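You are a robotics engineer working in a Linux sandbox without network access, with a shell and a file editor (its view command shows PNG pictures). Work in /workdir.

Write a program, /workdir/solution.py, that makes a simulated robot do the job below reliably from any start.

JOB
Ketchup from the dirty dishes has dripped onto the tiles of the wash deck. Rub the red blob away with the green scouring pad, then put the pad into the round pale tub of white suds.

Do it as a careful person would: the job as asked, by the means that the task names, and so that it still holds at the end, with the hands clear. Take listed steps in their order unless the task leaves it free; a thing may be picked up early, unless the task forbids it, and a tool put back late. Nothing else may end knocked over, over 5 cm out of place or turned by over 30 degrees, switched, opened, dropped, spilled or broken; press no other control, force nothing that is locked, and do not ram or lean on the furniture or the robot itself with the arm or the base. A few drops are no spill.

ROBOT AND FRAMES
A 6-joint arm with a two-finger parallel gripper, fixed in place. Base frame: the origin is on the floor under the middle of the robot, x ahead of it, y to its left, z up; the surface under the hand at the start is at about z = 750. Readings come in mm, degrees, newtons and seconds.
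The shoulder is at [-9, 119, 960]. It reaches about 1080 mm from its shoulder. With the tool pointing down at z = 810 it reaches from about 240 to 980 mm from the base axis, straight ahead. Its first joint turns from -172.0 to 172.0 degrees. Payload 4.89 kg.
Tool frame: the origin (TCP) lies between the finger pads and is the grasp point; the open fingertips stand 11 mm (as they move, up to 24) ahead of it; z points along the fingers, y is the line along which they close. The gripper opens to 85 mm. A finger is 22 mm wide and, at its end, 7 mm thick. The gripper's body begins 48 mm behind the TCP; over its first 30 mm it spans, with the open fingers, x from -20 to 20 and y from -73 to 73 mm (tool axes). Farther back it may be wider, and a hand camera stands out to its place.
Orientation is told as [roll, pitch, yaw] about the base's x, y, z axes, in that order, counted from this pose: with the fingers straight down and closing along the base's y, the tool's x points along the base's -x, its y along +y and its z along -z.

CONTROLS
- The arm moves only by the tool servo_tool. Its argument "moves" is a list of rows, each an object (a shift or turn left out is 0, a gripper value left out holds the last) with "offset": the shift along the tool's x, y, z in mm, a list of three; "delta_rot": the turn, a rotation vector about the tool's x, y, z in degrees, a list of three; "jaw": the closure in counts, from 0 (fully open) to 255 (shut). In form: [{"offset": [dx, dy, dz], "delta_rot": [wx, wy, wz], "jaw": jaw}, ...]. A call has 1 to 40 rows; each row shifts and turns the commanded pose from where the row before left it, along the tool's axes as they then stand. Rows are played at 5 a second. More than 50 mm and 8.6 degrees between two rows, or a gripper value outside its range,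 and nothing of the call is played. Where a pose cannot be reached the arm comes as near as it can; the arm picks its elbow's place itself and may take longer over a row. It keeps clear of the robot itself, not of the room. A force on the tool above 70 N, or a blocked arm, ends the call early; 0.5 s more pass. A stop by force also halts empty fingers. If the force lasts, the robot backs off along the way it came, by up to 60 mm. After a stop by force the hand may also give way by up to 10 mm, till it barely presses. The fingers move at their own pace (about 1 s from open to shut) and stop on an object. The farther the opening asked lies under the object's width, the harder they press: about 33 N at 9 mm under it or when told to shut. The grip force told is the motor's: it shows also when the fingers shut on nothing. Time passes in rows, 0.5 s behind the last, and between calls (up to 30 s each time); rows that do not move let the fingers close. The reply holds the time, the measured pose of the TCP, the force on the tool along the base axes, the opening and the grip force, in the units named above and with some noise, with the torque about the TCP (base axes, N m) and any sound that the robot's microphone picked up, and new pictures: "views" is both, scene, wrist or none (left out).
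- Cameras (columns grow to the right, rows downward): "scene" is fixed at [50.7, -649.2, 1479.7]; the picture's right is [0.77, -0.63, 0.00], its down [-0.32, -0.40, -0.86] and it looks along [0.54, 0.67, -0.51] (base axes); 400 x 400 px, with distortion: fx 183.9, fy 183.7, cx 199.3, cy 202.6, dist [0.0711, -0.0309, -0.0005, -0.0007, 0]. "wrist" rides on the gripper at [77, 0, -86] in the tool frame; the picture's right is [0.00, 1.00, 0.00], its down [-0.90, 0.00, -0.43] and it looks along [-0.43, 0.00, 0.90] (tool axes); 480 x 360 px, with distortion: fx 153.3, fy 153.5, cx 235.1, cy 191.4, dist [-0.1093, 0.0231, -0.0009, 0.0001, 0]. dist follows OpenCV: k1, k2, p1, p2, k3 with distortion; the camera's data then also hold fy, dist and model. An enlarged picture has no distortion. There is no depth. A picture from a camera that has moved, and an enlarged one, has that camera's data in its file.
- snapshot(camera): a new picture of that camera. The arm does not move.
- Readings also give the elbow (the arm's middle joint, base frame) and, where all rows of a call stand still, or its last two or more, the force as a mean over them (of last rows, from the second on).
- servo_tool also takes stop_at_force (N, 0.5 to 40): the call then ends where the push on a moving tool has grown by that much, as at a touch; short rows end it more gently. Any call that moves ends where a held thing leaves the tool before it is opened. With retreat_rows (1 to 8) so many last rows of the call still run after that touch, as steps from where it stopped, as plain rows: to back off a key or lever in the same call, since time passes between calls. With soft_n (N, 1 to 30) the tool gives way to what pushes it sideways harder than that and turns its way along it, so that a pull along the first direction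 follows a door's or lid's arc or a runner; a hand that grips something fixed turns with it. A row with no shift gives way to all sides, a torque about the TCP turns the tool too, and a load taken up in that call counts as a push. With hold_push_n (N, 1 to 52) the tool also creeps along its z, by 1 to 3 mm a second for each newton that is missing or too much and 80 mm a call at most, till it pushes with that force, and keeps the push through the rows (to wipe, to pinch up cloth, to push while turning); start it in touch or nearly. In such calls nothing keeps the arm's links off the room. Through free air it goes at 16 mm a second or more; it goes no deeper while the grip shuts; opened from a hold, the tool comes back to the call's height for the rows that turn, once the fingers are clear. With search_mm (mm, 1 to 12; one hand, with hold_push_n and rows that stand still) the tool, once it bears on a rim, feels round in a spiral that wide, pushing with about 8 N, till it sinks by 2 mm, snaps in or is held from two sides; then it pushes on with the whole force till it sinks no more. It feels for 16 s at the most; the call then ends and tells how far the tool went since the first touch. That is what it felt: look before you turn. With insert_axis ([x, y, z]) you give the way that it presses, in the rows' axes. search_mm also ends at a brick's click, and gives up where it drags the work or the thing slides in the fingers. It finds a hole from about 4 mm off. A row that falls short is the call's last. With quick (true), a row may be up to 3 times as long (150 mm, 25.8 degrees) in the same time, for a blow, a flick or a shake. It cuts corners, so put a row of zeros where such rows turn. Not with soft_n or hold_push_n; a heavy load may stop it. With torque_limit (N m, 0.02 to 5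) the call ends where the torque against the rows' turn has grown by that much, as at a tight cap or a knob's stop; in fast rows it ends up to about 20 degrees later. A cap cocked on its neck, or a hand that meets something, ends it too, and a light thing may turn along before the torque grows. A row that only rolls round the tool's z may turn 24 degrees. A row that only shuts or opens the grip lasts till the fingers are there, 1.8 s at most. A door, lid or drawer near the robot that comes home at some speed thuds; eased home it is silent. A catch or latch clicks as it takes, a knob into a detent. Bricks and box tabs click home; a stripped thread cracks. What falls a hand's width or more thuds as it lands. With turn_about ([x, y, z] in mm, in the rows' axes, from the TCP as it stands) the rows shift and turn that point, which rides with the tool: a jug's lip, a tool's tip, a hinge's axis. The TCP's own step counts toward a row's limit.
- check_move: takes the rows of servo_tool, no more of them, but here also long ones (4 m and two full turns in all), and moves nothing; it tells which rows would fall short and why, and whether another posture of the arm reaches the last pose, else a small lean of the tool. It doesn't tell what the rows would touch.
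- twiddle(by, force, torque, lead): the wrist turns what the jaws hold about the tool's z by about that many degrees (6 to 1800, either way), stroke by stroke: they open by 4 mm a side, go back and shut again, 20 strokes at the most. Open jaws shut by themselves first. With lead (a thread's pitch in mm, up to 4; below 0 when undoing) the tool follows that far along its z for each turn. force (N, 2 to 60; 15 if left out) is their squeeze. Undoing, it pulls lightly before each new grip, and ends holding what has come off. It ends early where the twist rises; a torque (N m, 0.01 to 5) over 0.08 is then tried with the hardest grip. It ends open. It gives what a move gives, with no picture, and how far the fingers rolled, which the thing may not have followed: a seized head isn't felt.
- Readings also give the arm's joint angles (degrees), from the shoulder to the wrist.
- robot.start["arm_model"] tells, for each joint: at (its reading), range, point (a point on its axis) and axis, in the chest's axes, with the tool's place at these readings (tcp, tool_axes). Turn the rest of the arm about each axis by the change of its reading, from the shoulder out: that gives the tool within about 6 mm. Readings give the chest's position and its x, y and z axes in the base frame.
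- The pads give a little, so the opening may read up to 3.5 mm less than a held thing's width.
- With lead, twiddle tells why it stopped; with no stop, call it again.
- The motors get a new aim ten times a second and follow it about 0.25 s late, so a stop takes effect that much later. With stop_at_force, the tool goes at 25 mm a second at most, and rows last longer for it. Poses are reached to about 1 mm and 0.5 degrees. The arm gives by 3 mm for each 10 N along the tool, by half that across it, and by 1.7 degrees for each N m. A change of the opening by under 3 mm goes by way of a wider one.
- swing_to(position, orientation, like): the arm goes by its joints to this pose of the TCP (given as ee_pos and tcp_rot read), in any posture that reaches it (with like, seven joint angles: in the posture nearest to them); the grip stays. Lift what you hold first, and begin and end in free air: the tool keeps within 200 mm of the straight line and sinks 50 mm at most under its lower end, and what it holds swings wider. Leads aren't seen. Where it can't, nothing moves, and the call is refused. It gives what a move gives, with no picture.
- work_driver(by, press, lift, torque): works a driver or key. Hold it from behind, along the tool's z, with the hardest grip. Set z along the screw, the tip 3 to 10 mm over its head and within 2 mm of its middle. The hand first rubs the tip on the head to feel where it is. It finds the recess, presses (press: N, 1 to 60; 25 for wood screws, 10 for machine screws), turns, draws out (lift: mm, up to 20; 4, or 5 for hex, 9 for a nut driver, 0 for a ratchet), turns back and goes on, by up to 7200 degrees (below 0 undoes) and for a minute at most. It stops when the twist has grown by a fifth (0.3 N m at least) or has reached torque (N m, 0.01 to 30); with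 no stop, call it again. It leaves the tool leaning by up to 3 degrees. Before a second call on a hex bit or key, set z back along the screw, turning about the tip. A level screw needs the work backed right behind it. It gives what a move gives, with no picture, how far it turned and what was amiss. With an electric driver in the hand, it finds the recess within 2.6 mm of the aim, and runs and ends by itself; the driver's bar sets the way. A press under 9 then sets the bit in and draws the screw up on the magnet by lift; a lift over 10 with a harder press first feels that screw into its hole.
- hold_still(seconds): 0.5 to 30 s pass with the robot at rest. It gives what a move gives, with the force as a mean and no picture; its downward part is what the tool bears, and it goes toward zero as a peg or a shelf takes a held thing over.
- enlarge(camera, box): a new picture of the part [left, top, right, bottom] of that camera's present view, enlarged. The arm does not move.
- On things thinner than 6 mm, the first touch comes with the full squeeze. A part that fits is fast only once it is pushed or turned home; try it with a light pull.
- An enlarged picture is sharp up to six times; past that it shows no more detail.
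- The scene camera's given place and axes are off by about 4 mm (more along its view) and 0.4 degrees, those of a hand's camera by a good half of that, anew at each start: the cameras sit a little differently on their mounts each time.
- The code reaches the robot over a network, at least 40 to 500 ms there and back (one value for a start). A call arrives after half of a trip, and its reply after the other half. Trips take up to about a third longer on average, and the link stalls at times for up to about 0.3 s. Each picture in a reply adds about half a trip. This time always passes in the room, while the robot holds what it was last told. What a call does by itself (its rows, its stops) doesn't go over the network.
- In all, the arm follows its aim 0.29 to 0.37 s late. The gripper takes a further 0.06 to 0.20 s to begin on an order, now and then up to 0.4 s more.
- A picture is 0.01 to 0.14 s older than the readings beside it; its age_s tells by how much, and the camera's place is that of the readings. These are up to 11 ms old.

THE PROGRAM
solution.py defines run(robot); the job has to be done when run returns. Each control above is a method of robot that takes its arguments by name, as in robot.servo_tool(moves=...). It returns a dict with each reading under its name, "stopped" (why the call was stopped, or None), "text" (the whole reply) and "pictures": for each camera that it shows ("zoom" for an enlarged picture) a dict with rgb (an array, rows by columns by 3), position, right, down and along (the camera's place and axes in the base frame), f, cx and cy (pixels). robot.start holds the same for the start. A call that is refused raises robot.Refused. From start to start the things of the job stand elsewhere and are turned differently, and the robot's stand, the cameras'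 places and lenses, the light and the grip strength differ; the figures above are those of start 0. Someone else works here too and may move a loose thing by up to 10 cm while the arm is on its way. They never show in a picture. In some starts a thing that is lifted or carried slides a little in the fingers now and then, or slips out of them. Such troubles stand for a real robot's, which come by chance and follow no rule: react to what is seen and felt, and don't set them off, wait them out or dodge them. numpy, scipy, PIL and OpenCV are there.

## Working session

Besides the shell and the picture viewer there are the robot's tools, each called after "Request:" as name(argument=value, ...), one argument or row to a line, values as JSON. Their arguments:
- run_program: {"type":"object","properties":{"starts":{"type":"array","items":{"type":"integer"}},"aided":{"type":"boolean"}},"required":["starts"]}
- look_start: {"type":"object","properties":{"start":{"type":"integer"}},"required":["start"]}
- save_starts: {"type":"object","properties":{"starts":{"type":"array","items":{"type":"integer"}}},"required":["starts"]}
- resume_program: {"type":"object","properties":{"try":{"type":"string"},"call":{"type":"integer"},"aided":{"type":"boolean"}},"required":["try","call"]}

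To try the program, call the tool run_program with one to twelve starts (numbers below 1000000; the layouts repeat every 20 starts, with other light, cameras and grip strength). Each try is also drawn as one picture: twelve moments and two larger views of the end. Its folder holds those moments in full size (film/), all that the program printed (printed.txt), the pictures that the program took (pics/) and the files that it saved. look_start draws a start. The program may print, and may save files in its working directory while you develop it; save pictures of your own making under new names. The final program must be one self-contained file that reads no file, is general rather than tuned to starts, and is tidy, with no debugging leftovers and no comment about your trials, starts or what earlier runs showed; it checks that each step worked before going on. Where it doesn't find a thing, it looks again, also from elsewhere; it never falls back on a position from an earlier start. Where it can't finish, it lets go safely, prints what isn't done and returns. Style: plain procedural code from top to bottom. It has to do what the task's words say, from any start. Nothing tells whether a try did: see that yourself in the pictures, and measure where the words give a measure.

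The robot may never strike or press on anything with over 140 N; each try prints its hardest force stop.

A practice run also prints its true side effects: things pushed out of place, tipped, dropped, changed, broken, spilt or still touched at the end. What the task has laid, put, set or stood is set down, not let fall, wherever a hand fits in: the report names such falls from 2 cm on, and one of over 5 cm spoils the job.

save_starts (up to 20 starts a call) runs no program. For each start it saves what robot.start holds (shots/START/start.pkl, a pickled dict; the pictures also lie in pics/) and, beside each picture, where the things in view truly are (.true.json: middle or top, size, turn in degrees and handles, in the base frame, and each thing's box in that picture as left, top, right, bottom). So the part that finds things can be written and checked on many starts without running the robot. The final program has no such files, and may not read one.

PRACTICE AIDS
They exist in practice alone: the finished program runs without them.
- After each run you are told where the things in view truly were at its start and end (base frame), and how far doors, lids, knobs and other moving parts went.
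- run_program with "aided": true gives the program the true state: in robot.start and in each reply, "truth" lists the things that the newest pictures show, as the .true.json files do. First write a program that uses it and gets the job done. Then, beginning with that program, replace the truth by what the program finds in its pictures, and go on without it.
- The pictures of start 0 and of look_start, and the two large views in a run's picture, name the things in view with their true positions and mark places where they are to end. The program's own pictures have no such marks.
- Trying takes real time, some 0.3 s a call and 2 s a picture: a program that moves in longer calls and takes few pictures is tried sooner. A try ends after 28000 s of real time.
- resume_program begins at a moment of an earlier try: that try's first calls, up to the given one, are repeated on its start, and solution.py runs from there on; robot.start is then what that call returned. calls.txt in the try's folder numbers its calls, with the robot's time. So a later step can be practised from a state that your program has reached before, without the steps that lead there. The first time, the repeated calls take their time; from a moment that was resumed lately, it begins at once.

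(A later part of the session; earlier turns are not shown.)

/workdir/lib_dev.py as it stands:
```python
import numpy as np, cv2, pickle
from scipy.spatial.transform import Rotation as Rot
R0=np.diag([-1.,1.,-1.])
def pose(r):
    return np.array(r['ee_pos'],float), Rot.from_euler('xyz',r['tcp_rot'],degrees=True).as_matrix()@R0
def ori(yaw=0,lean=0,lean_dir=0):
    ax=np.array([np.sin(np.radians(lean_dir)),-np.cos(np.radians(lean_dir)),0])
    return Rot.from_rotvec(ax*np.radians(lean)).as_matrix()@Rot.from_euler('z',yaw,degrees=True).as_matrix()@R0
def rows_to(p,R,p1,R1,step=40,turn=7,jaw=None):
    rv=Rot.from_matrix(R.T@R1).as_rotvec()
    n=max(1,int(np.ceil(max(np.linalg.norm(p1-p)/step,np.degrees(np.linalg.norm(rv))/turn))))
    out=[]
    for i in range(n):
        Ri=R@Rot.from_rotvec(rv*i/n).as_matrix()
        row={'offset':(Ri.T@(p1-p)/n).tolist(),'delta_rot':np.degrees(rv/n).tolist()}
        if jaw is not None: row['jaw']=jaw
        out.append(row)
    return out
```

```bash
cd /workdir; ls runs/003_start0/pics; cat > mont.py <<'EOF'
import sys,cv2,numpy as np
def mont(files,out,cols=3,w=640,h=480):
    ims=[]
    for f in files:
        im=cv2.imread(f) if isinstance(f,str) else f
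        s=min(w/im.shape[1],h/im.shape[0]); im=cv2.resize(im,None,fx=s,fy=s,interpolation=cv2.INTER_CUBIC if s>1 else cv2.INTER_AREA)
        c=np.zeros((h,w,3),np.uint8); c[:im.shape[0],:im.shape[1]]=im[:h,:w]
        if isinstance(f,str): cv2.putText(c,f.replace('runs/','').replace('/pics',''),(4,14),0,.45,(0,255,255),1)
        ims.append(c)
    while len(ims)%cols: ims.append(np.zeros((h,w,3),np.uint8))
    cv2.imwrite(out,np.vstack([np.hstack(ims[i:i+cols]) for i in range(0,len(ims),cols)]))
if __name__=='__main__':
    cols=int(sys.argv[2]); w=int(sys.argv[3])
    mont(sys.argv[4:],sys.argv[1],cols,w,w*3//4)
EOF
python3 mont.py v/m.png 3 600 $(ls runs/003_start0/pics/*.png | tail -n +3); grep -E '^-?[0-9]+ [0-9]+ ' runs/003_start0/printed.txt | head -3;  cat runs/003_start0/pics/004_zoom.json
```

```text
000_scene.json
000_scene.png
000_wrist.json
000_wrist.png
001_wrist.json
001_wrist.png
002_wrist.json
002_wrist.png
004_zoom.json
004_zoom.png
005_wrist.json
005_wrist.png
006_zoom.json
006_zoom.png
023_wrist.json
023_wrist.png
024_zoom.json
024_zoom.png
025_wrist.json
025_wrist.png
026_scene.json
026_scene.png
026_wrist.json
026_wrist.png
027_zoom.json
027_zoom.png
028_zoom.json
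028_zoom.png
0 0 every row is in reach
0 40 every row is in reach
0 80 would fall short: row 1 (row 1: joint 3 at its end (1 is at the shoulder); short by 14.0 mm and 0.0 degrees; no clear posture reaches the last pose from here; it does with the tool turned by [21.0, -21.0, 0.0] degrees about the base axes)
{"position": [787.1, 148.9, 987.2], "right": [-0.0008, 1.0, 0.0004], "down": [0.9031, 0.0005, 0.4293], "along": [0.4293, 0.0007, -0.9031], "f": 593.0, "cx": 240.4, "cy": 245.1, "age_s": 0.079}
```

View /workdir/v/m.png

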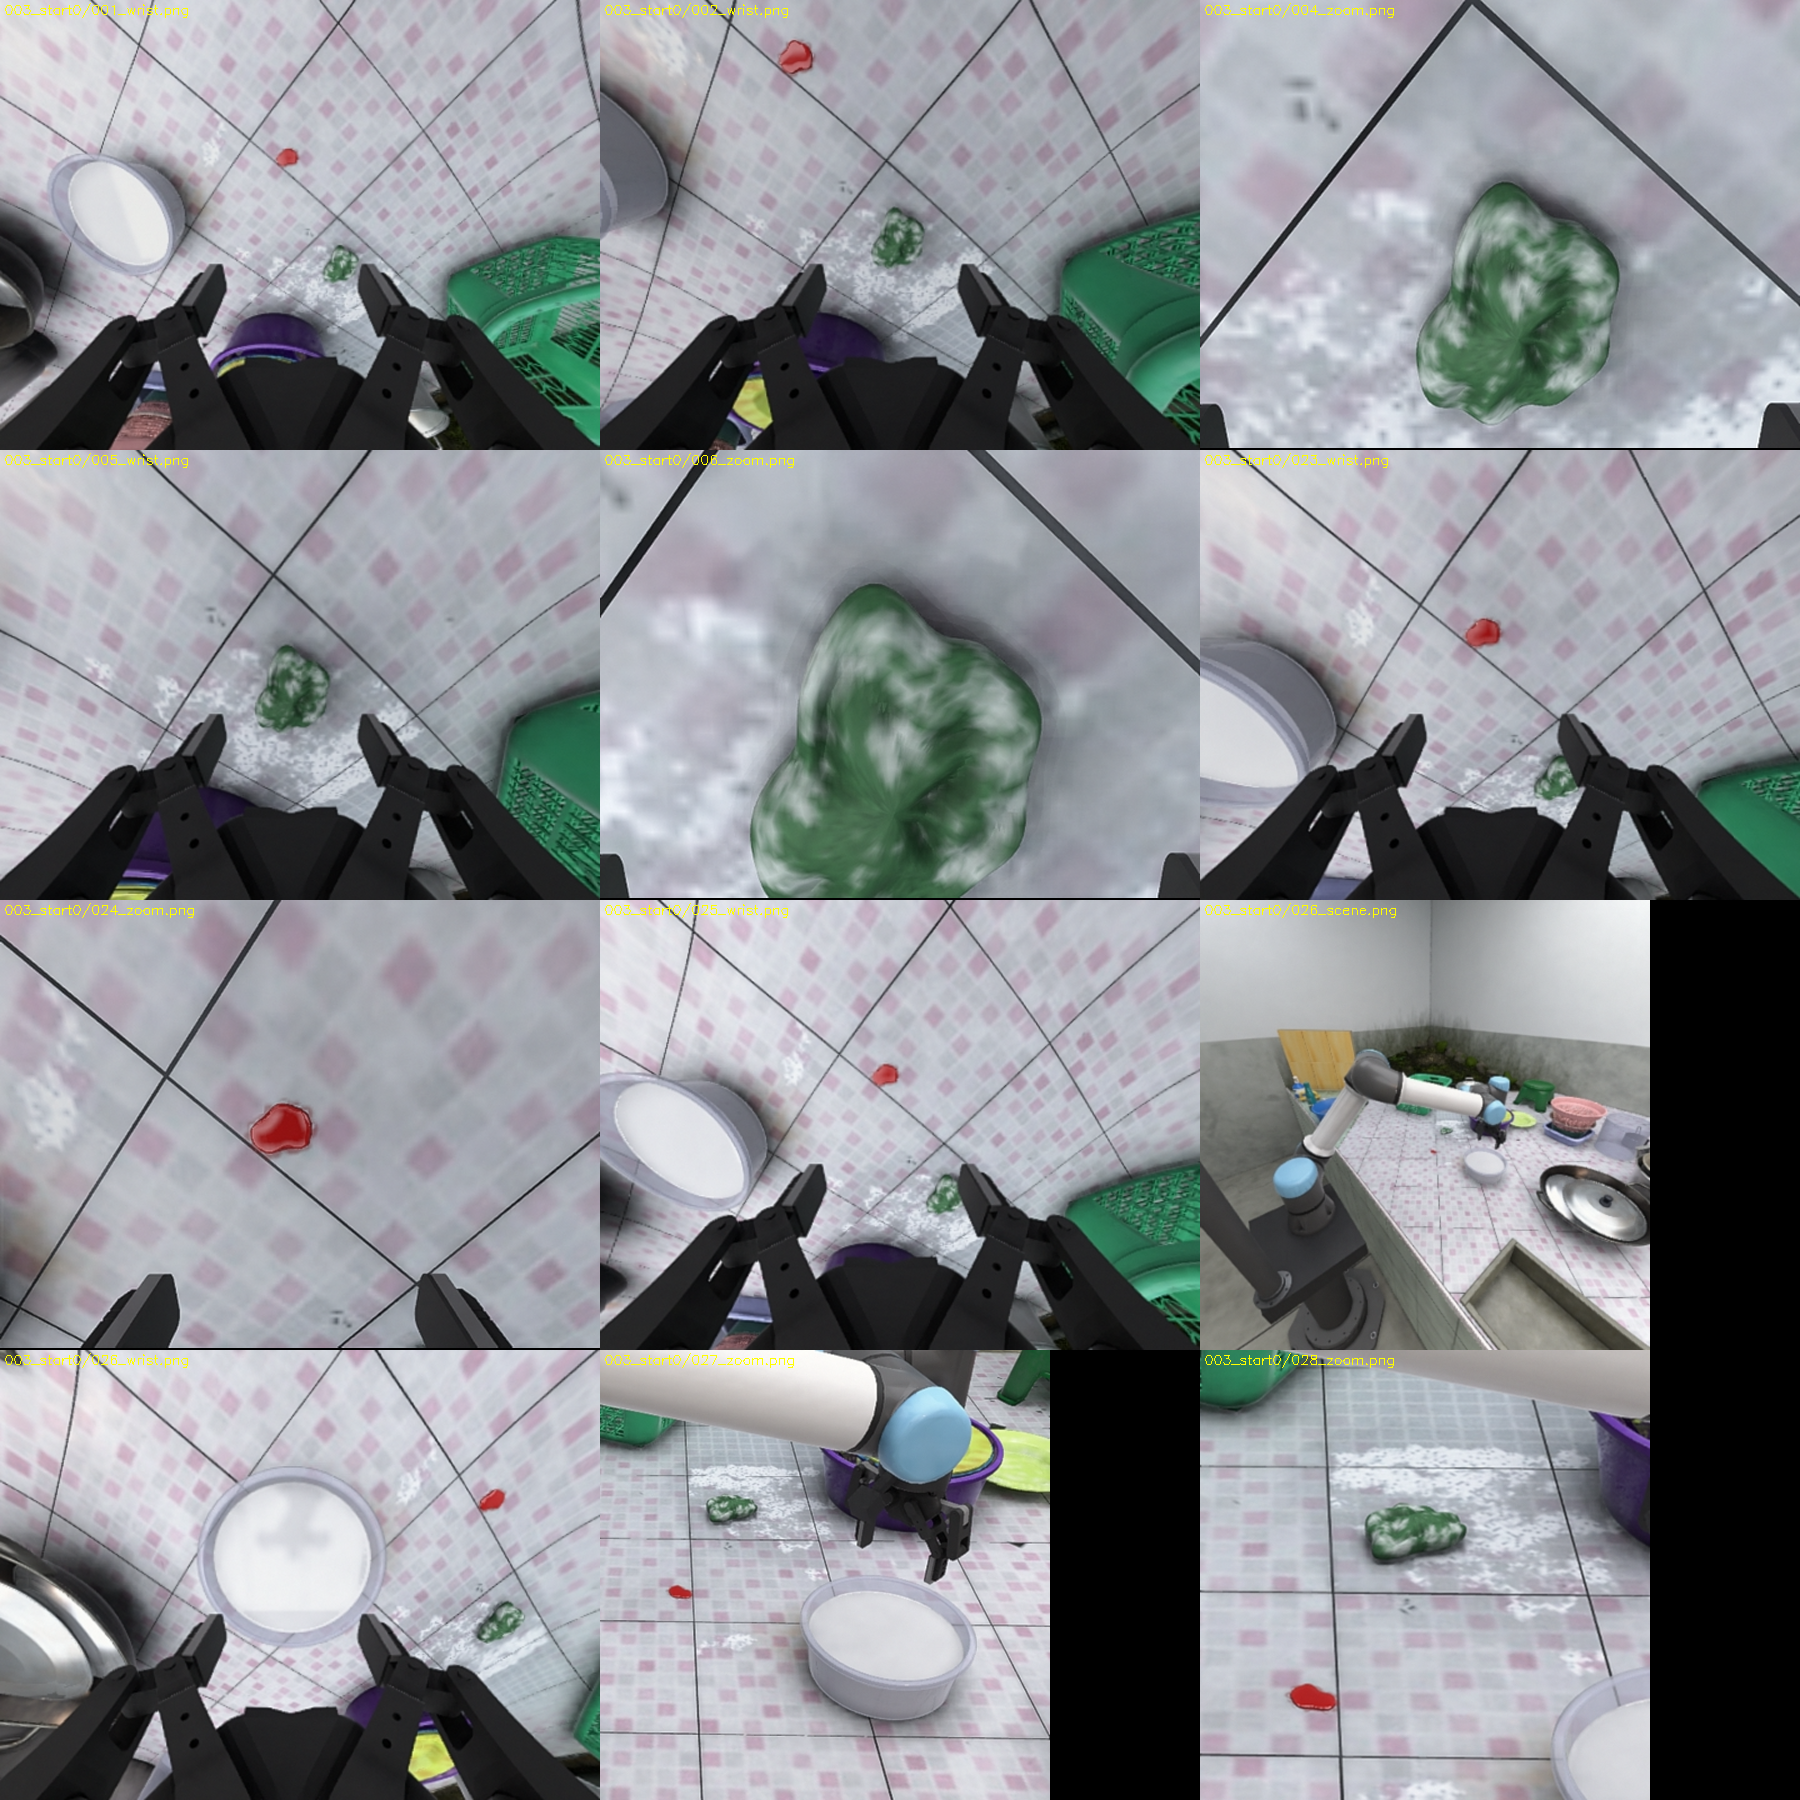

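```bash
cd /workdir; cat >> lib_dev.py <<'EOF'
def project(pic,P):
    d=np.asarray(P,float)-pic['position']
    z=d@pic['along']; x=d@pic['right']/z; y=d@pic['down']/z
    if pic.get('dist') is not None:
        k1,k2,p1,p2,k3=pic['dist']; r2=x*x+y*y; g=1+r2*(k1+r2*(k2+r2*k3))
        x,y=x*g+2*p1*x*y+p2*(r2+2*x*x), y*g+p1*(r2+2*y*y)+2*p2*x*y
    return pic['cx']+pic['f']*x, pic['cy']+pic.get('fy',pic['f'])*y
def topview(pic,c,half,z,res=1.):
    g=np.arange(-half,half+.01,res)
    X,Y=np.meshgrid(c[0]+g,c[1]+g,indexing='ij')
    u,v=project(pic,np.dstack([X,Y,np.full_like(X,z)]))
    return cv2.remap(np.asarray(pic['rgb'],np.uint8),u.astype('f4'),v.astype('f4'),cv2.INTER_LINEAR),X,Y
EOF
cat lib_dev.py > solution.py; cat >> solution.py <<'EOF'
def run(robot):
    r=robot.start
    T={t['name']:t for t in r['truth']}
    log=[]
    def show(tag):
        print(tag,r['t'],r['ee_pos'],r['tcp_rot'],'F',r['ft_force'],r.get('mean force'),'Tq',r['torque'],'w',r['gripper_width'],r['grip_force'],r['stopped'])
        for t in r.get('truth') or []:
            if t['name']=='scouring pad': print('     ',t)
        log.append(r)
    def go(p1,R1,views='wrist',step=40,**k):
        nonlocal r
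        p,R=pose(r)
        r=robot.servo_tool(moves=rows_to(p,R,np.array(p1,float),R1,step)+[{}]*2,views=views,**k)
        show('go')
    def zoom(P,h=20):
        u,v=project(robot.start['pictures']['scene'],P)
        z=robot.enlarge(camera='scene',box=[int(u-h),int(v-h),int(u+h),int(v+h)]); log.append(z)
    c=np.array(T['scouring pad']['centre'])
    go([760,60,950],ori())
    im,X,Y=topview(r['pictures']['wrist'],[760,60],200,750)
    im=im.astype(float); m=im[...,0]>1.8*im[...,1]+10
    b=np.array([X[m].mean(),Y[m].mean()]); print('blob',b,m.sum(),np.ptp(X[m]),np.ptp(Y[m]))
    R=ori(-20)
    go([c[0]-3,c[1]+2,830],R)
    go([c[0]-3,c[1]+2,777],R,step=15,stop_at_force=8)
    zoom(c)
    r=robot.servo_tool(moves=[{'jaw':255}]+[{}]*4,views='wrist'); show('shut'); print(r['text'])
    zoom(c)
    go([c[0]-3,c[1]+2,840],R)
    zoom(c+[0,0,60])
    go([b[0],b[1],840],R)
    go([b[0],b[1],790],R)
    go([b[0],b[1],765],R,step=3,stop_at_force=4); print(r['text'])
    zoom([b[0],b[1],760])
    for k in range(3):
        rows=[{}]*2+[{'offset':[10,0,0]}]*3+[{'offset':[-10,0,0]}]*6+[{'offset':[10,0,0]}]*3+[{}]*2
        r=robot.servo_tool(moves=rows,hold_push_n=10,views='wrist'); show('rub'); print(r['text'])
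        zoom([b[0],b[1],760])
        p,_=pose(r)
        go([b[0],b[1],830],R)
        go([b[0]+50,b[1],850],R)
        zoom([b[0],b[1],750])
        go([b[0],b[1],795],R)
        if k<2: go([b[0],b[1],765],R,step=3,stop_at_force=4)
    t=np.array(T['soap tub']['centre'])
    go([b[0],b[1],900],R)
    go([t[0],t[1],900],R)
    go([t[0],t[1],850],R)
    go([t[0],t[1],778],R,step=4,stop_at_force=3); print(r['text'])
    zoom(t,30)
    r=robot.servo_tool(moves=[{'jaw':0}]+[{}]*4,views='wrist'); show('open'); print(r['text'])
    go([t[0],t[1],920],R,views='both')
    zoom(t,30)
    pickle.dump(log,open('log.pkl','wb'))
EOF
```

```text
(no output)
```

Request:
run_program(
  starts=[0],
  aided=true,
)

```text
start 0: the program ran to its end; ended at 78 s after 40 calls; force stops 0; side effects: none; picture: runs/004_start0/film.png
truly, at the start (base frame, mm): scouring pad middle [905.0, 155.0, 761.0]; soap tub middle [784.0, -229.0, 787.0], turned -2.0 degrees
truly, at the end (base frame, mm): scouring pad middle [945.0, 162.0, 761.0]; soap tub middle [784.0, -229.0, 787.0], turned -2.0 degrees; domed lid middle [893.0, -591.0, 803.0], turned -90.0 degrees; wok middle [893.0, -630.0, 810.0], turned -33.0 degrees
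 194.0, 760.0], [899.0, 159.0, 758.0], [968.0, 127.0, 759.0]], 'top_z': 775.0}
go 66.9 [783.2, -227.0, 851.4] [-0.1, 0.1, -20.1] F [0.2, -0.2, -0.2] [0.02, -0.06, -0.3] Tq [-0.01, 0.01, -0.01] w 0.0 26.9 None
      {'name': 'scouring pad', 'centre': [945.0, 162.0, 761.0], 'corners': [[986.0, 150.0, 759.0], [926.0, 194.0, 760.0], [899.0, 159.0, 758.0], [968.0, 127.0, 759.0]], 'top_z': 775.0}
go 72.0 [784.4, -230.8, 777.8] [0.4, 0.0, -19.6] F [-0.2, 0.7, 0.6] [-0.22, -0.04, 1.14] Tq [0.01, -0.01, 0.03] w 0.0 26.8 stopped in row 21: the force on the tool changed by as much as was asked; the commanded pose now lies on the row's line, as far along as the tool got
      {'name': 'scouring pad', 'centre': [945.0, 162.0, 761.0], 'corners': [[986.0, 150.0, 759.0], [926.0, 194.0, 760.0], [899.0, 159.0, 758.0], [968.0, 127.0, 759.0]], 'top_z': 775.0}
t: 72.0
ee_pos: [784.4, -230.8, 777.8]
tcp_rot: [0.4, 0.0, -19.6]
ft_force: [-0.2, 0.7, 0.6]
mean force: [-0.22, -0.04, 1.14]
torque: [0.01, -0.01, 0.03]
gripper_width: 0.0
grip_force: 26.8
joint angles: [-28.0, 49.2, 0.0, 74.4, 123.7, 89.6, -8.3]
elbow: [347.7, -146.0, 1236.4]
joints allow a turn about the tool's z of: [180.0, -160.0]
chest position: [0.0, 0.0, 959.9]
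chest axes: [[1.0, 0.0, 0.0], [0.0, 1.0, 0.0], [0.0, 0.0, 1.0]]
stopped in row 21: the force on the tool changed by as much as was asked; the commanded pose now lies on the row's line, as far along as the tool got
open 75.4 [784.4, -230.8, 778.0] [0.4, 0.0, -19.6] F [0.0, -0.9, -0.6] [0.04, -0.05, 0.24] Tq [-0.01, 0.0, 0.0] w 84.7 0.2 None
      {'name': 'scouring pad', 'centre': [945.0, 162.0, 761.0], 'corners': [[986.0, 150.0, 759.0], [926.0, 194.0, 760.0], [899.0, 159.0, 758.0], [968.0, 127.0, 759.0]], 'top_z': 775.0}
t: 75.4
ee_pos: [784.4, -230.8, 778.0]
tcp_rot: [0.4, 0.0, -19.6]
ft_force: [0.0, -0.9, -0.6]
mean force: [0.04, -0.05, 0.24]
torque: [-0.01, 0.0, 0.0]
gripper_width: 84.7
grip_force: 0.2
joint angles: [-28.0, 49.2, 0.0, 74.5, 123.7, 89.6, -8.3]
elbow: [349.2, -144.9, 1238.7]
joints allow a turn about the tool's z of: [180.0, -160.0]
chest position: [0.0, 0.0, 959.9]
chest axes: [[1.0, 0.0, 0.0], [0.0, 1.0, 0.0], [0.0, 0.0, 1.0]]
go 77.6 [782.2, -228.6, 919.4] [-0.1, -0.1, -20.1] F [-0.3, 0.5, 0.8] [-0.06, 0.07, 0.78] Tq [-0.01, 0.02, -0.01] w 84.7 0.0 None
      {'name': 'scouring pad', 'centre': [945.0, 162.0, 761.0], 'corners': [[986.0, 150.0, 759.0], [926.0, 194.0, 760.0], [899.0, 159.0, 758.0], [968.0, 127.0, 759.0]], 'top_z': 775.0}
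```

```bash
cd /workdir; grep -E '^(go|shut|rub|open|blob|   )' runs/004_start0/printed.txt | cut -c1-210 | head -36; python3 mont.py v/m.png 4 450 $(ls runs/004_start0/pics/*.png | tail -n +3 | head -16)
```

```text
go 3.8 [760.1, 57.8, 949.0] [0.0, 0.1, 0.0] F [0.4, -0.4, 0.9] [0.62, -0.13, -0.15] Tq [0.04, 0.0, -0.02] w 85.3 0.0 None
      {'name': 'scouring pad', 'centre': [905.0, 155.0, 761.0], 'corners': [[936.0, 171.0, 758.0], [883.0, 187.0, 760.0], [858.0, 150.0, 758.0], [929.0, 122.0, 759.0]], 'top_z': 775.0}
blob [693.71143376  49.78947368] 551 23.0 29.0
go 6.7 [901.3, 158.6, 830.8] [0.2, -0.2, -20.1] F [0.3, 0.2, -0.1] [0.76, 0.33, -0.35] Tq [-0.06, 0.0, -0.03] w 85.3 0.0 None
      {'name': 'scouring pad', 'centre': [905.0, 155.0, 761.0], 'corners': [[936.0, 171.0, 758.0], [883.0, 187.0, 760.0], [858.0, 150.0, 758.0], [929.0, 122.0, 759.0]], 'top_z': 775.0}
go 10.2 [900.7, 156.6, 778.5] [-0.3, 0.0, -20.1] F [0.1, 0.3, 0.4] [-0.33, -0.22, -0.42] Tq [-0.04, -0.01, 0.02] w 85.3 0.1 None
      {'name': 'scouring pad', 'centre': [905.0, 155.0, 761.0], 'corners': [[936.0, 171.0, 758.0], [883.0, 187.0, 760.0], [858.0, 150.0, 758.0], [929.0, 122.0, 759.0]], 'top_z': 775.0}
shut 14.5 [901.1, 156.2, 781.8] [0.2, 0.1, -20.0] F [0.9, 0.4, 6.3] [0.3, 0.72, 2.89] Tq [0.05, -0.04, 0.03] w 11.1 29.3 None
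      {'name': 'scouring pad', 'centre': [905.0, 154.0, 761.0], 'corners': [[945.0, 149.0, 763.0], [878.0, 180.0, 757.0], [865.0, 142.0, 762.0], [937.0, 125.0, 764.0]], 'top_z': 776.0}
go 16.8 [903.3, 157.0, 836.3] [-0.3, 0.2, -20.0] F [0.7, 0.2, 0.3] [-0.42, 0.07, 0.46] Tq [0.0, 0.03, -0.01] w 0.0 26.8 stopped in row 4: the held thing left the tool; the commanded pose is now the measured one
      {'name': 'scouring pad', 'centre': [945.0, 162.0, 761.0], 'corners': [[986.0, 150.0, 759.0], [926.0, 194.0, 760.0], [899.0, 159.0, 758.0], [968.0, 127.0, 758.0]], 'top_z': 775.0}
go 19.7 [692.4, 51.2, 840.5] [-0.1, 0.1, -20.0] F [-0.2, -0.2, 0.2] [-0.42, -0.54, 0.04] Tq [0.01, 0.0, -0.04] w 0.0 26.2 None
      {'name': 'scouring pad', 'centre': [945.0, 162.0, 761.0], 'corners': [[986.0, 150.0, 759.0], [926.0, 194.0, 760.0], [899.0, 159.0, 758.0], [968.0, 127.0, 759.0]], 'top_z': 775.0}
go 21.4 [692.4, 48.8, 788.5] [0.1, -0.3, -20.0] F [0.3, -0.4, 0.0] [0.41, 0.1, -0.01] Tq [0.02, 0.0, -0.03] w 0.0 26.7 None
      {'name': 'scouring pad', 'centre': [945.0, 162.0, 761.0], 'corners': [[986.0, 150.0, 759.0], [926.0, 194.0, 760.0], [899.0, 159.0, 758.0], [968.0, 127.0, 759.0]], 'top_z': 775.0}
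go 23.9 [696.2, 49.6, 774.0] [0.1, -0.2, -20.0] F [0.5, -0.2, 0.8] None Tq [0.03, 0.02, -0.02] w 0.0 26.1 stopped in row 8: the force on the tool changed by as much as was asked; the commanded pose now lies on 
      {'name': 'scouring pad', 'centre': [945.0, 162.0, 761.0], 'corners': [[986.0, 150.0, 759.0], [926.0, 194.0, 760.0], [899.0, 159.0, 758.0], [968.0, 127.0, 759.0]], 'top_z': 775.0}
rub 28.4 [699.3, 47.7, 773.9] [-0.1, -0.2, -20.0] F [4.7, -1.5, 8.6] [4.4, -1.88, 9.1] Tq [-0.01, -0.01, -0.01] w 0.0 26.7 None
      {'name': 'scouring pad', 'centre': [945.0, 162.0, 761.0], 'corners': [[986.0, 150.0, 759.0], [926.0, 194.0, 760.0], [899.0, 159.0, 758.0], [968.0, 127.0, 759.0]], 'top_z': 775.0}
go 30.4 [689.5, 50.3, 824.8] [0.1, 0.4, -20.0] F [1.2, 0.3, 0.0] [-0.49, 0.19, 0.51] Tq [0.01, 0.02, 0.0] w 0.0 26.0 None
      {'name': 'scouring pad', 'centre': [945.0, 162.0, 761.0], 'corners': [[986.0, 150.0, 759.0], [926.0, 194.0, 760.0], [899.0, 159.0, 758.0], [968.0, 127.0, 759.0]], 'top_z': 775.0}
go 32.2 [743.3, 49.5, 850.5] [0.0, 0.0, -20.0] F [0.3, -0.5, 0.5] [0.5, 0.23, 0.31] Tq [0.0, 0.01, 0.02] w 0.0 27.1 None
      {'name': 'scouring pad', 'centre': [945.0, 162.0, 761.0], 'corners': [[986.0, 150.0, 759.0], [926.0, 194.0, 760.0], [899.0, 159.0, 758.0], [968.0, 127.0, 759.0]], 'top_z': 775.0}
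go 34.3 [694.6, 50.0, 795.7] [0.0, 0.0, -20.0] F [-0.4, -0.1, -0.1] [-0.03, 0.13, -0.34] Tq [0.01, -0.01, 0.0] w 0.0 26.4 None
      {'name': 'scouring pad', 'centre': [945.0, 162.0, 761.0], 'corners': [[986.0, 150.0, 759.0], [926.0, 194.0, 760.0], [899.0, 159.0, 758.0], [968.0, 127.0, 759.0]], 'top_z': 775.0}
go 37.1 [693.8, 51.2, 773.9] [0.0, 0.0, -20.0] F [0.0, -0.6, 0.1] None Tq [0.01, 0.01, 0.0] w 0.0 26.6 stopped in row 10: the force on the tool changed by as much as was asked; the commanded pose now lies on th
      {'name': 'scouring pad', 'centre': [945.0, 162.0, 761.0], 'corners': [[986.0, 150.0, 759.0], [926.0, 194.0, 760.0], [899.0, 159.0, 758.0], [968.0, 127.0, 759.0]], 'top_z': 775.0}
rub 41.3 [696.4, 50.2, 773.8] [0.0, -0.4, -20.1] F [4.9, -1.4, 9.6] [4.26, -1.81, 9.48] Tq [-0.03, -0.04, 0.03] w 0.0 26.5 None
      {'name': 'scouring pad', 'centre': [945.0, 162.0, 761.0], 'corners': [[986.0, 150.0, 759.0], [926.0, 194.0, 760.0], [899.0, 159.0, 758.0], [968.0, 127.0, 759.0]], 'top_z': 775.0}
go 43.4 [690.5, 52.0, 826.5] [0.2, 0.1, -20.1] F [-0.7, 0.5, 0.8] [-0.19, 0.09, 0.34] Tq [0.0, 0.0, 0.0] w 0.0 26.6 None
      {'name': 'scouring pad', 'centre': [945.0, 162.0, 761.0], 'corners': [[986.0, 150.0, 759.0], [926.0, 194.0, 760.0], [899.0, 159.0, 758.0], [968.0, 127.0, 759.0]], 'top_z': 775.0}
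go 45.2 [744.5, 50.3, 849.7] [-0.1, 0.2, -20.1] F [0.2, -0.4, -0.1] [0.27, -0.11, 0.09] Tq [0.05, 0.02, -0.02] w 0.0 26.5 None
      {'name': 'scouring pad', 'centre': [945.0, 162.0, 761.0], 'corners': [[986.0, 150.0, 759.0], [926.0, 194.0, 760.0], [899.0, 159.0, 758.0], [968.0, 127.0, 759.0]], 'top_z': 775.0}
go 47.3 [693.5, 47.9, 794.2] [0.2, 0.2, -19.6] F [0.1, -0.2, 0.5] [-0.17, -0.17, -0.31] Tq [0.0, -0.02, -0.04] w 0.0 26.6 None
      {'name': 'scouring pad', 'centre': [945.0, 162.0, 761.0], 'corners': [[986.0, 150.0, 759.0], [926.0, 194.0, 760.0], [899.0, 159.0, 758.0], [968.0, 127.0, 759.0]], 'top_z': 775.0}
go 50.1 [694.7, 49.6, 773.9] [0.0, -0.2, -20.1] F [-0.1, 0.0, 0.9] None Tq [0.02, 0.03, 0.03] w 0.0 27.3 stopped in row 10: the force on the tool changed by as much as was asked; the commanded pose now lies on 
```

View /workdir/v/m.png

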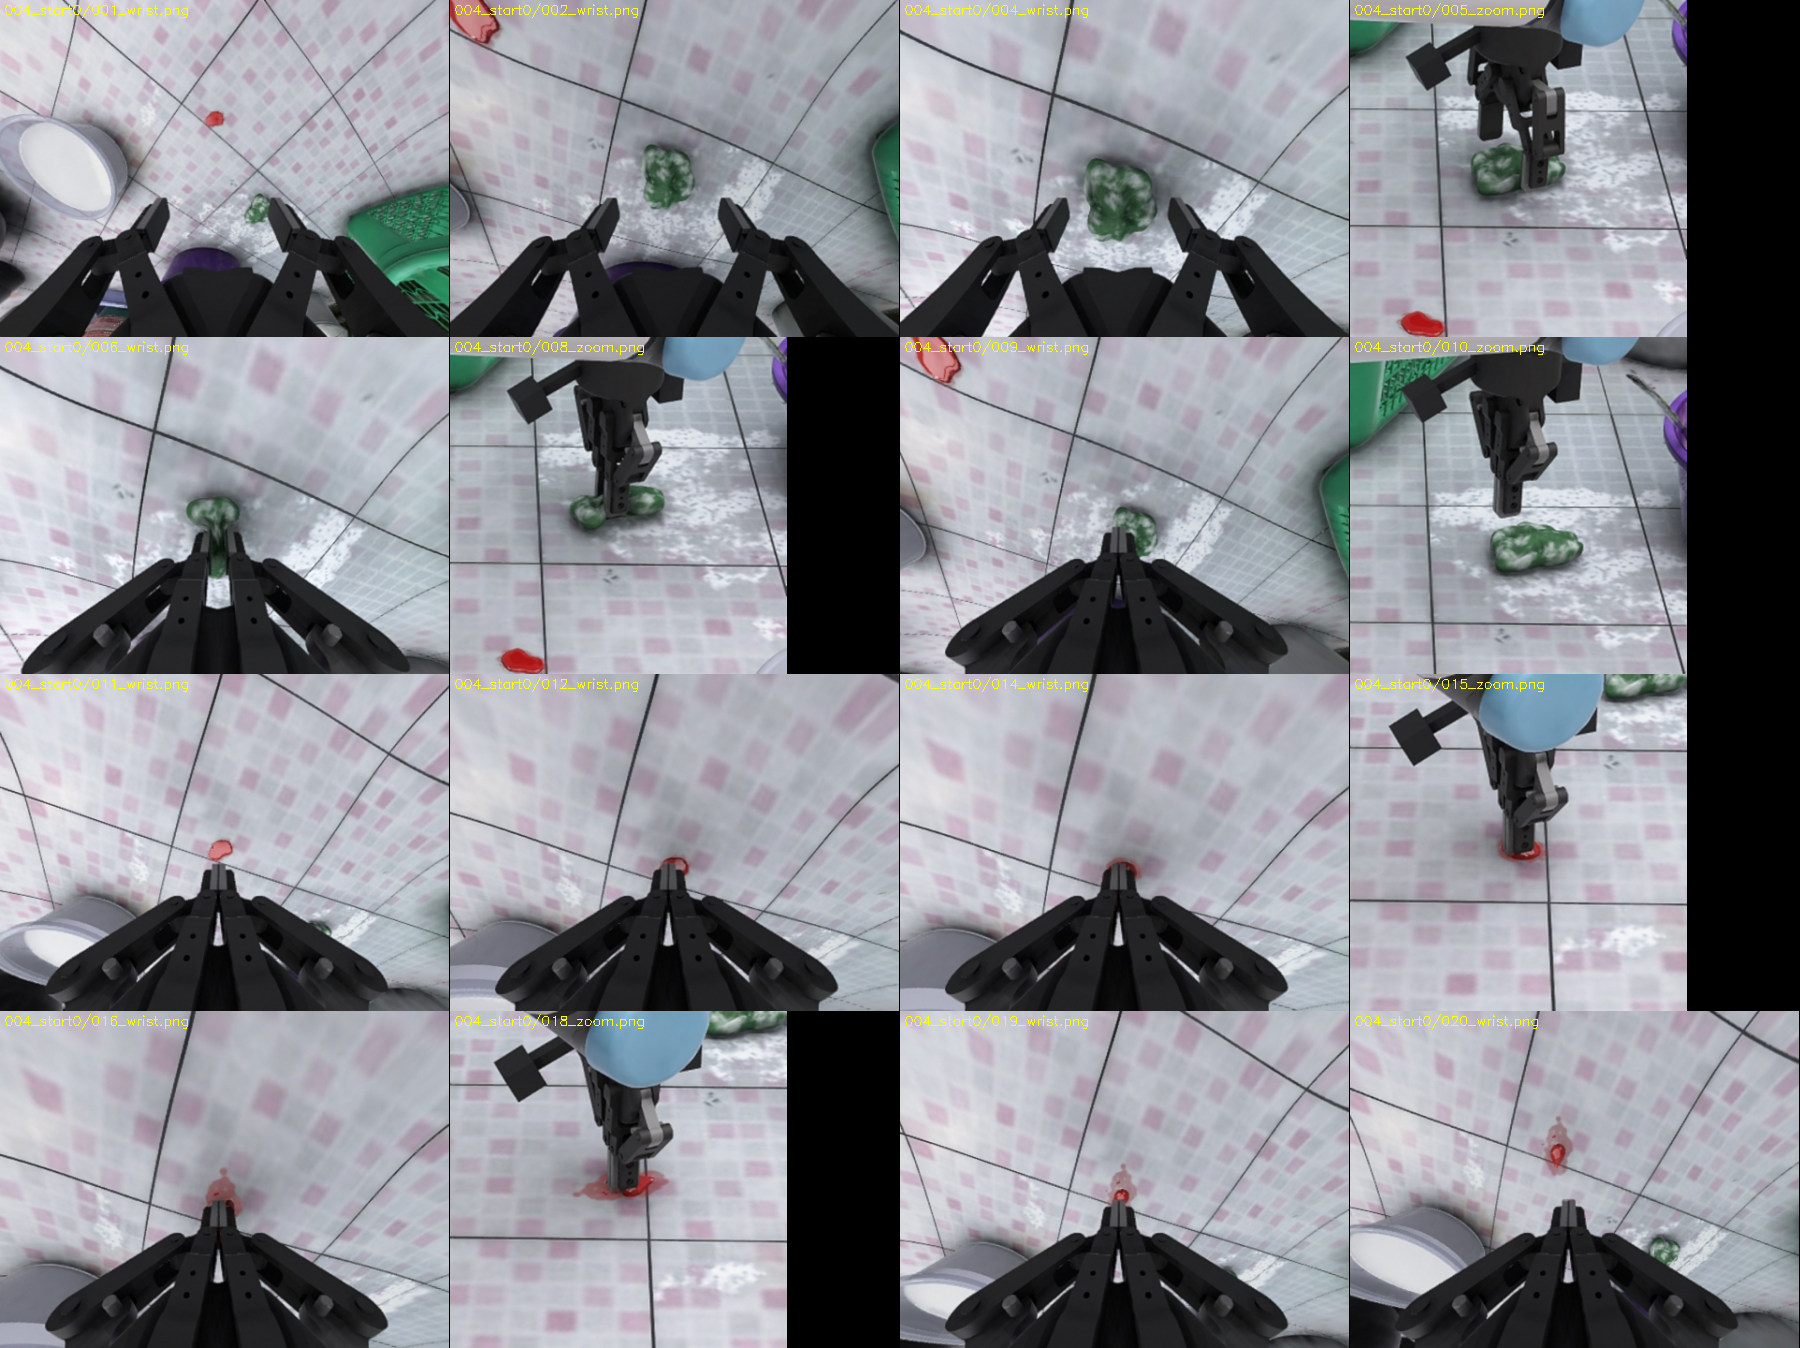

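```bash
cd /workdir; cat > head_dev.py <<'EOF'
def run(robot):
    r=robot.start
    T={t['name']:t for t in r['truth']}
    log=[]
    def show(tag):
        print(tag,r['t'],r['ee_pos'],'F',r.get('mean force') or r['ft_force'],'Tq',r['torque'],'w',r['gripper_width'],r['grip_force'],(r['stopped'] or '')[:50])
        for t in r.get('truth') or []:
            T[t['name']]=t
            if t['name']=='scouring pad': print('     ',t['centre'],t['corners'],t['top_z'])
        log.append(r)
    def go(p1,R1,views='wrist',step=40,**k):
        nonlocal r
        p,R=pose(r)
        r=robot.servo_tool(moves=rows_to(p,R,np.array(p1,float),R1,step)+[{}]*2,views=views,**k)
        show('go')
    def do(tag,rows,views='wrist',**k):
        nonlocal r
        r=robot.servo_tool(moves=rows,views=views,**k); show(tag)
    def zoom(P,h=14):
        u,v=project(robot.start['pictures']['scene'],P)
        z=robot.enlarge(camera='scene',box=[int(u-h),int(v-h),int(u+h),int(v+h)]); log.append(z)
    c=np.array(T['scouring pad']['centre'])
    go([760,60,950],ori())
    im,X,Y=topview(r['pictures']['wrist'],[760,60],200,750)
    im=im.astype(float); m=im[...,0]>1.8*im[...,1]+10
    b=np.array([X[m].mean(),Y[m].mean()]); print('blob',b,m.sum(),np.ptp(X[m]),np.ptp(Y[m]))
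EOF
cat lib_dev.py head_dev.py > solution.py; cat >> solution.py <<'EOF'
    R=ori(-20)
    go([c[0]-3,c[1],830],R)
    go([c[0]-3,c[1],778],R,step=15)
    for j in (90,110,130,150,165):
        do('jaw%d'%j,[{'jaw':j}]+[{}]*2)
    zoom(c)
    go([c[0]-3,c[1],840],R,step=10)
    zoom(c+[0,0,60])
    if r['gripper_width']<5: return
    go([b[0],b[1],840],R,step=20)
    go([b[0],b[1],795],R,step=20)
    for z in (785,781,778,776,774):
        go([b[0],b[1],z],R,step=3,stop_at_force=8)
    zoom([b[0],b[1],760])
    for k in range(3):
        rows=[{}]*2+[{'offset':[10,0,0]}]*3+[{'offset':[-10,0,0]}]*6+[{'offset':[10,0,0]}]*3+[{}]*2
        do('rub',rows,hold_push_n=4)
        zoom([b[0],b[1],760])
        p,_=pose(r)
        go([b[0],b[1],830],R,step=15)
        go([b[0]+70,b[1],850],R,step=20)
        zoom([b[0],b[1],750])
        go([b[0],b[1],795],R,step=20)
        if k<2: go([b[0],b[1],770],R,step=3,stop_at_force=3)
    pickle.dump(log,open('log.pkl','wb'))
EOF
```

```text
(no output)
```

Request:
run_program(
  starts=[0,1],
  aided=true,
)

```text
start 0: the program ran to its end; ended at 75 s after 39 calls; force stops 0; side effects: scourer is still touched; picture: runs/005_start0/film.png
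truly, at the start (base frame, mm): scouring pad middle [905.0, 155.0, 761.0]; soap tub middle [784.0, -229.0, 787.0], turned -2.0 degrees
truly, at the end (base frame, mm): scouring pad middle [698.0, 57.0, 764.0]; soap tub middle [784.0, -229.0, 787.0], turned -2.0 degrees; ladle middle [1074.0, 90.0, 854.0], turned -84.0 degrees
 
      [766.0, 53.0, 821.0] [[798.0, 65.0, 812.0], [738.0, 77.0, 821.0], [721.0, 42.0, 826.0], [802.0, 29.0, 824.0]] 836.0
go 48.0 [695.3, 49.6, 794.0] F [-0.02, 0.41, 0.0] Tq [0.01, -0.03, -0.02] w 30.8 1.8 
      [699.0, 52.0, 765.0] [[732.0, 64.0, 760.0], [671.0, 76.0, 761.0], [653.0, 41.0, 766.0], [727.0, 22.0, 769.0]] 781.0
go 50.0 [694.6, 50.3, 786.9] F [0.2, 0.1, 2.2] Tq [0.08, -0.01, -0.01] w 31.4 3.1 stopped in row 6: the force on the tool changed by
      [698.0, 52.0, 762.0] [[728.0, 71.0, 756.0], [673.0, 78.0, 763.0], [653.0, 42.0, 761.0], [725.0, 22.0, 765.0]] 778.0
rub 54.2 [694.8, 49.5, 784.3] F [1.36, -0.37, 3.28] Tq [0.01, -0.05, -0.03] w 31.4 3.3 
      [700.0, 50.0, 762.0] [[730.0, 68.0, 758.0], [676.0, 77.0, 759.0], [654.0, 42.0, 757.0], [725.0, 19.0, 766.0]] 778.0
go 56.7 [693.0, 51.0, 827.7] F [-0.2, 0.05, 0.4] Tq [0.0, -0.01, 0.0] w 30.6 2.2 
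      [696.0, 53.0, 798.0] [[728.0, 65.0, 790.0], [668.0, 77.0, 797.0], [650.0, 42.0, 803.0], [724.0, 24.0, 800.0]] 814.0
go 58.8 [763.9, 50.3, 851.0] F [0.49, 0.33, 0.01] Tq [-0.05, 0.02, 0.01] w 30.6 1.8 
      [767.0, 53.0, 821.0] [[799.0, 65.0, 813.0], [739.0, 77.0, 820.0], [721.0, 42.0, 825.0], [795.0, 24.0, 823.0]] 836.0
go 61.5 [693.5, 49.6, 795.9] F [-0.29, -0.08, -0.19] Tq [-0.02, 0.0, 0.04] w 30.4 1.5 
      [698.0, 57.0, 765.0] [[736.0, 57.0, 763.0], [674.0, 87.0, 762.0], [652.0, 49.0, 771.0], [725.0, 26.0, 771.0]] 783.0
go 63.3 [693.3, 50.6, 789.9] F [0.0, -0.6, 2.5] Tq [0.0, -0.01, -0.02] w 30.4 1.0 stopped in row 5: the force on the tool changed by
      [698.0, 57.0, 762.0] [[731.0, 68.0, 760.0], [674.0, 88.0, 761.0], [652.0, 49.0, 766.0], [725.0, 26.0, 767.0]] 779.0
rub 67.5 [693.7, 50.0, 788.1] F [1.38, -0.61, 3.13] Tq [0.07, -0.05, -0.03] w 30.4 1.1 
      [700.0, 58.0, 761.0] [[732.0, 73.0, 758.0], [679.0, 90.0, 760.0], [654.0, 52.0, 759.0], [725.0, 25.0, 766.0]] 777.0
go 69.7 [693.3, 50.1, 828.1] F [-0.28, -0.03, 0.0] Tq [0.0, 0.0, -0.01] w 30.4 0.8 
      [697.0, 58.0, 796.0] [[737.0, 51.0, 797.0], [674.0, 88.0, 794.0], [651.0, 50.0, 805.0], [724.0, 26.0, 800.0]] 815.0
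go 71.9 [763.6, 50.8, 850.8] F [0.4, -0.05, 0.05] Tq [0.01, 0.0, 0.0] w 30.4 0.9 
      [768.0, 58.0, 819.0] [[808.0, 52.0, 820.0], [745.0, 89.0, 816.0], [722.0, 51.0, 826.0], [795.0, 27.0, 823.0]] 836.0
go 74.6 [693.4, 49.6, 794.9] F [0.24, -0.24, 0.19] Tq [0.01, 0.02, -0.04] w 30.4 0.7 
      [698.0, 57.0, 764.0] [[730.0, 72.0, 756.0], [676.0, 88.0, 761.0], [652.0, 51.0, 768.0], [724.0, 25.0, 770.0]] 781.0

start 1: the program ran to its end; ended at 68 s after 39 calls; force stops 0; side effects: none; picture: runs/005_start1/film.png
truly, at the start (base frame, mm): scouring pad middle [905.0, 205.0, 761.0]; soap tub middle [884.0, -54.0, 787.0], turned -96.0 degrees
truly, at the end (base frame, mm): scouring pad middle [902.0, 207.0, 761.0]; soap tub middle [884.0, -54.0, 787.0], turned -96.0 degrees
, 189.0, 758.0], [941.0, 187.0, 764.0]] 775.0
go 43.5 [704.1, 105.0, 795.1] F [-0.26, -0.04, -0.36] Tq [-0.02, -0.04, -0.03] w 30.5 0.1 
      [902.0, 207.0, 761.0] [[928.0, 231.0, 758.0], [872.0, 231.0, 760.0], [859.0, 189.0, 758.0], [941.0, 187.0, 764.0]] 775.0
go 46.0 [703.6, 104.4, 773.5] F [0.4, -0.3, -0.7] Tq [0.01, 0.03, -0.02] w 30.5 0.1 stopped in row 10: the force on the tool changed b
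      [902.0, 207.0, 761.0] [[928.0, 231.0, 758.0], [872.0, 231.0, 760.0], [859.0, 189.0, 758.0], [941.0, 187.0, 764.0]] 775.0
rub 49.9 [704.3, 103.8, 773.1] F [1.35, -1.14, 4.4] Tq [0.07, -0.03, -0.07] w 30.9 0.2 
      [902.0, 207.0, 761.0] [[928.0, 231.0, 758.0], [872.0, 231.0, 760.0], [859.0, 189.0, 758.0], [941.0, 187.0, 764.0]] 775.0
go 51.9 [704.8, 103.9, 827.8] F [-0.47, -0.09, 0.04] Tq [-0.02, -0.01, 0.02] w 30.3 0.0 
      [902.0, 207.0, 761.0] [[928.0, 231.0, 758.0], [872.0, 231.0, 760.0], [859.0, 189.0, 758.0], [941.0, 187.0, 764.0]] 775.0
go 53.7 [773.0, 103.6, 850.2] F [0.38, 0.29, -0.05] Tq [0.0, 0.0, 0.01] w 30.3 0.1 
      [902.0, 207.0, 761.0] [[928.0, 231.0, 758.0], [872.0, 231.0, 760.0], [859.0, 189.0, 758.0], [941.0, 187.0, 764.0]] 775.0
go 55.9 [705.0, 104.6, 795.7] F [-0.43, -0.08, -0.13] Tq [0.0, 0.01, -0.01] w 30.3 0.1 
      [902.0, 207.0, 761.0] [[928.0, 231.0, 758.0], [872.0, 231.0, 760.0], [859.0, 189.0, 758.0], [941.0, 187.0, 764.0]] 775.0
go 58.5 [703.8, 104.8, 773.5] F [0.3, 0.2, 0.9] Tq [0.03, 0.01, 0.0] w 30.3 0.0 stopped in row 10: the force on the tool changed b
      [902.0, 207.0, 761.0] [[928.0, 231.0, 758.0], [872.0, 231.0, 760.0], [859.0, 189.0, 758.0], [941.0, 187.0, 764.0]] 775.0
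rub 62.4 [704.8, 104.1, 773.5] F [1.35, -1.34, 4.38] Tq [0.05, -0.04, -0.06] w 30.3 0.1 
      [902.0, 207.0, 761.0] [[928.0, 231.0, 758.0], [872.0, 231.0, 760.0], [859.0, 189.0, 758.0], [941.0, 187.0, 764.0]] 775.0
go 64.4 [702.8, 106.0, 828.8] F [-0.05, -0.22, 0.21] Tq [0.02, -0.01, 0.0] w 30.3 0.1 
      [902.0, 207.0, 761.0] [[928.0, 231.0, 758.0], [872.0, 231.0, 760.0], [859.0, 189.0, 758.0], [941.0, 187.0, 764.0]] 775.0
go 66.2 [774.9, 102.5, 849.8] F [0.54, -0.17, -0.02] Tq [-0.01, 0.0, -0.01] w 30.3 0.1 
      [902.0, 207.0, 761.0] [[928.0, 231.0, 758.0], [872.0, 231.0, 760.0], [859.0, 189.0, 758.0], [941.0, 187.0, 764.0]] 775.0
go 68.4 [704.6, 104.3, 794.1] F [-0.75, -0.18, -0.15] Tq [0.03, 0.0, 0.03] w 30.3 0.1 
      [902.0, 207.0, 761.0] [[928.0, 231.0, 758.0], [872.0, 231.0, 760.0], [859.0, 189.0, 758.0], [941.0, 187.0, 764.0]] 775.0
```

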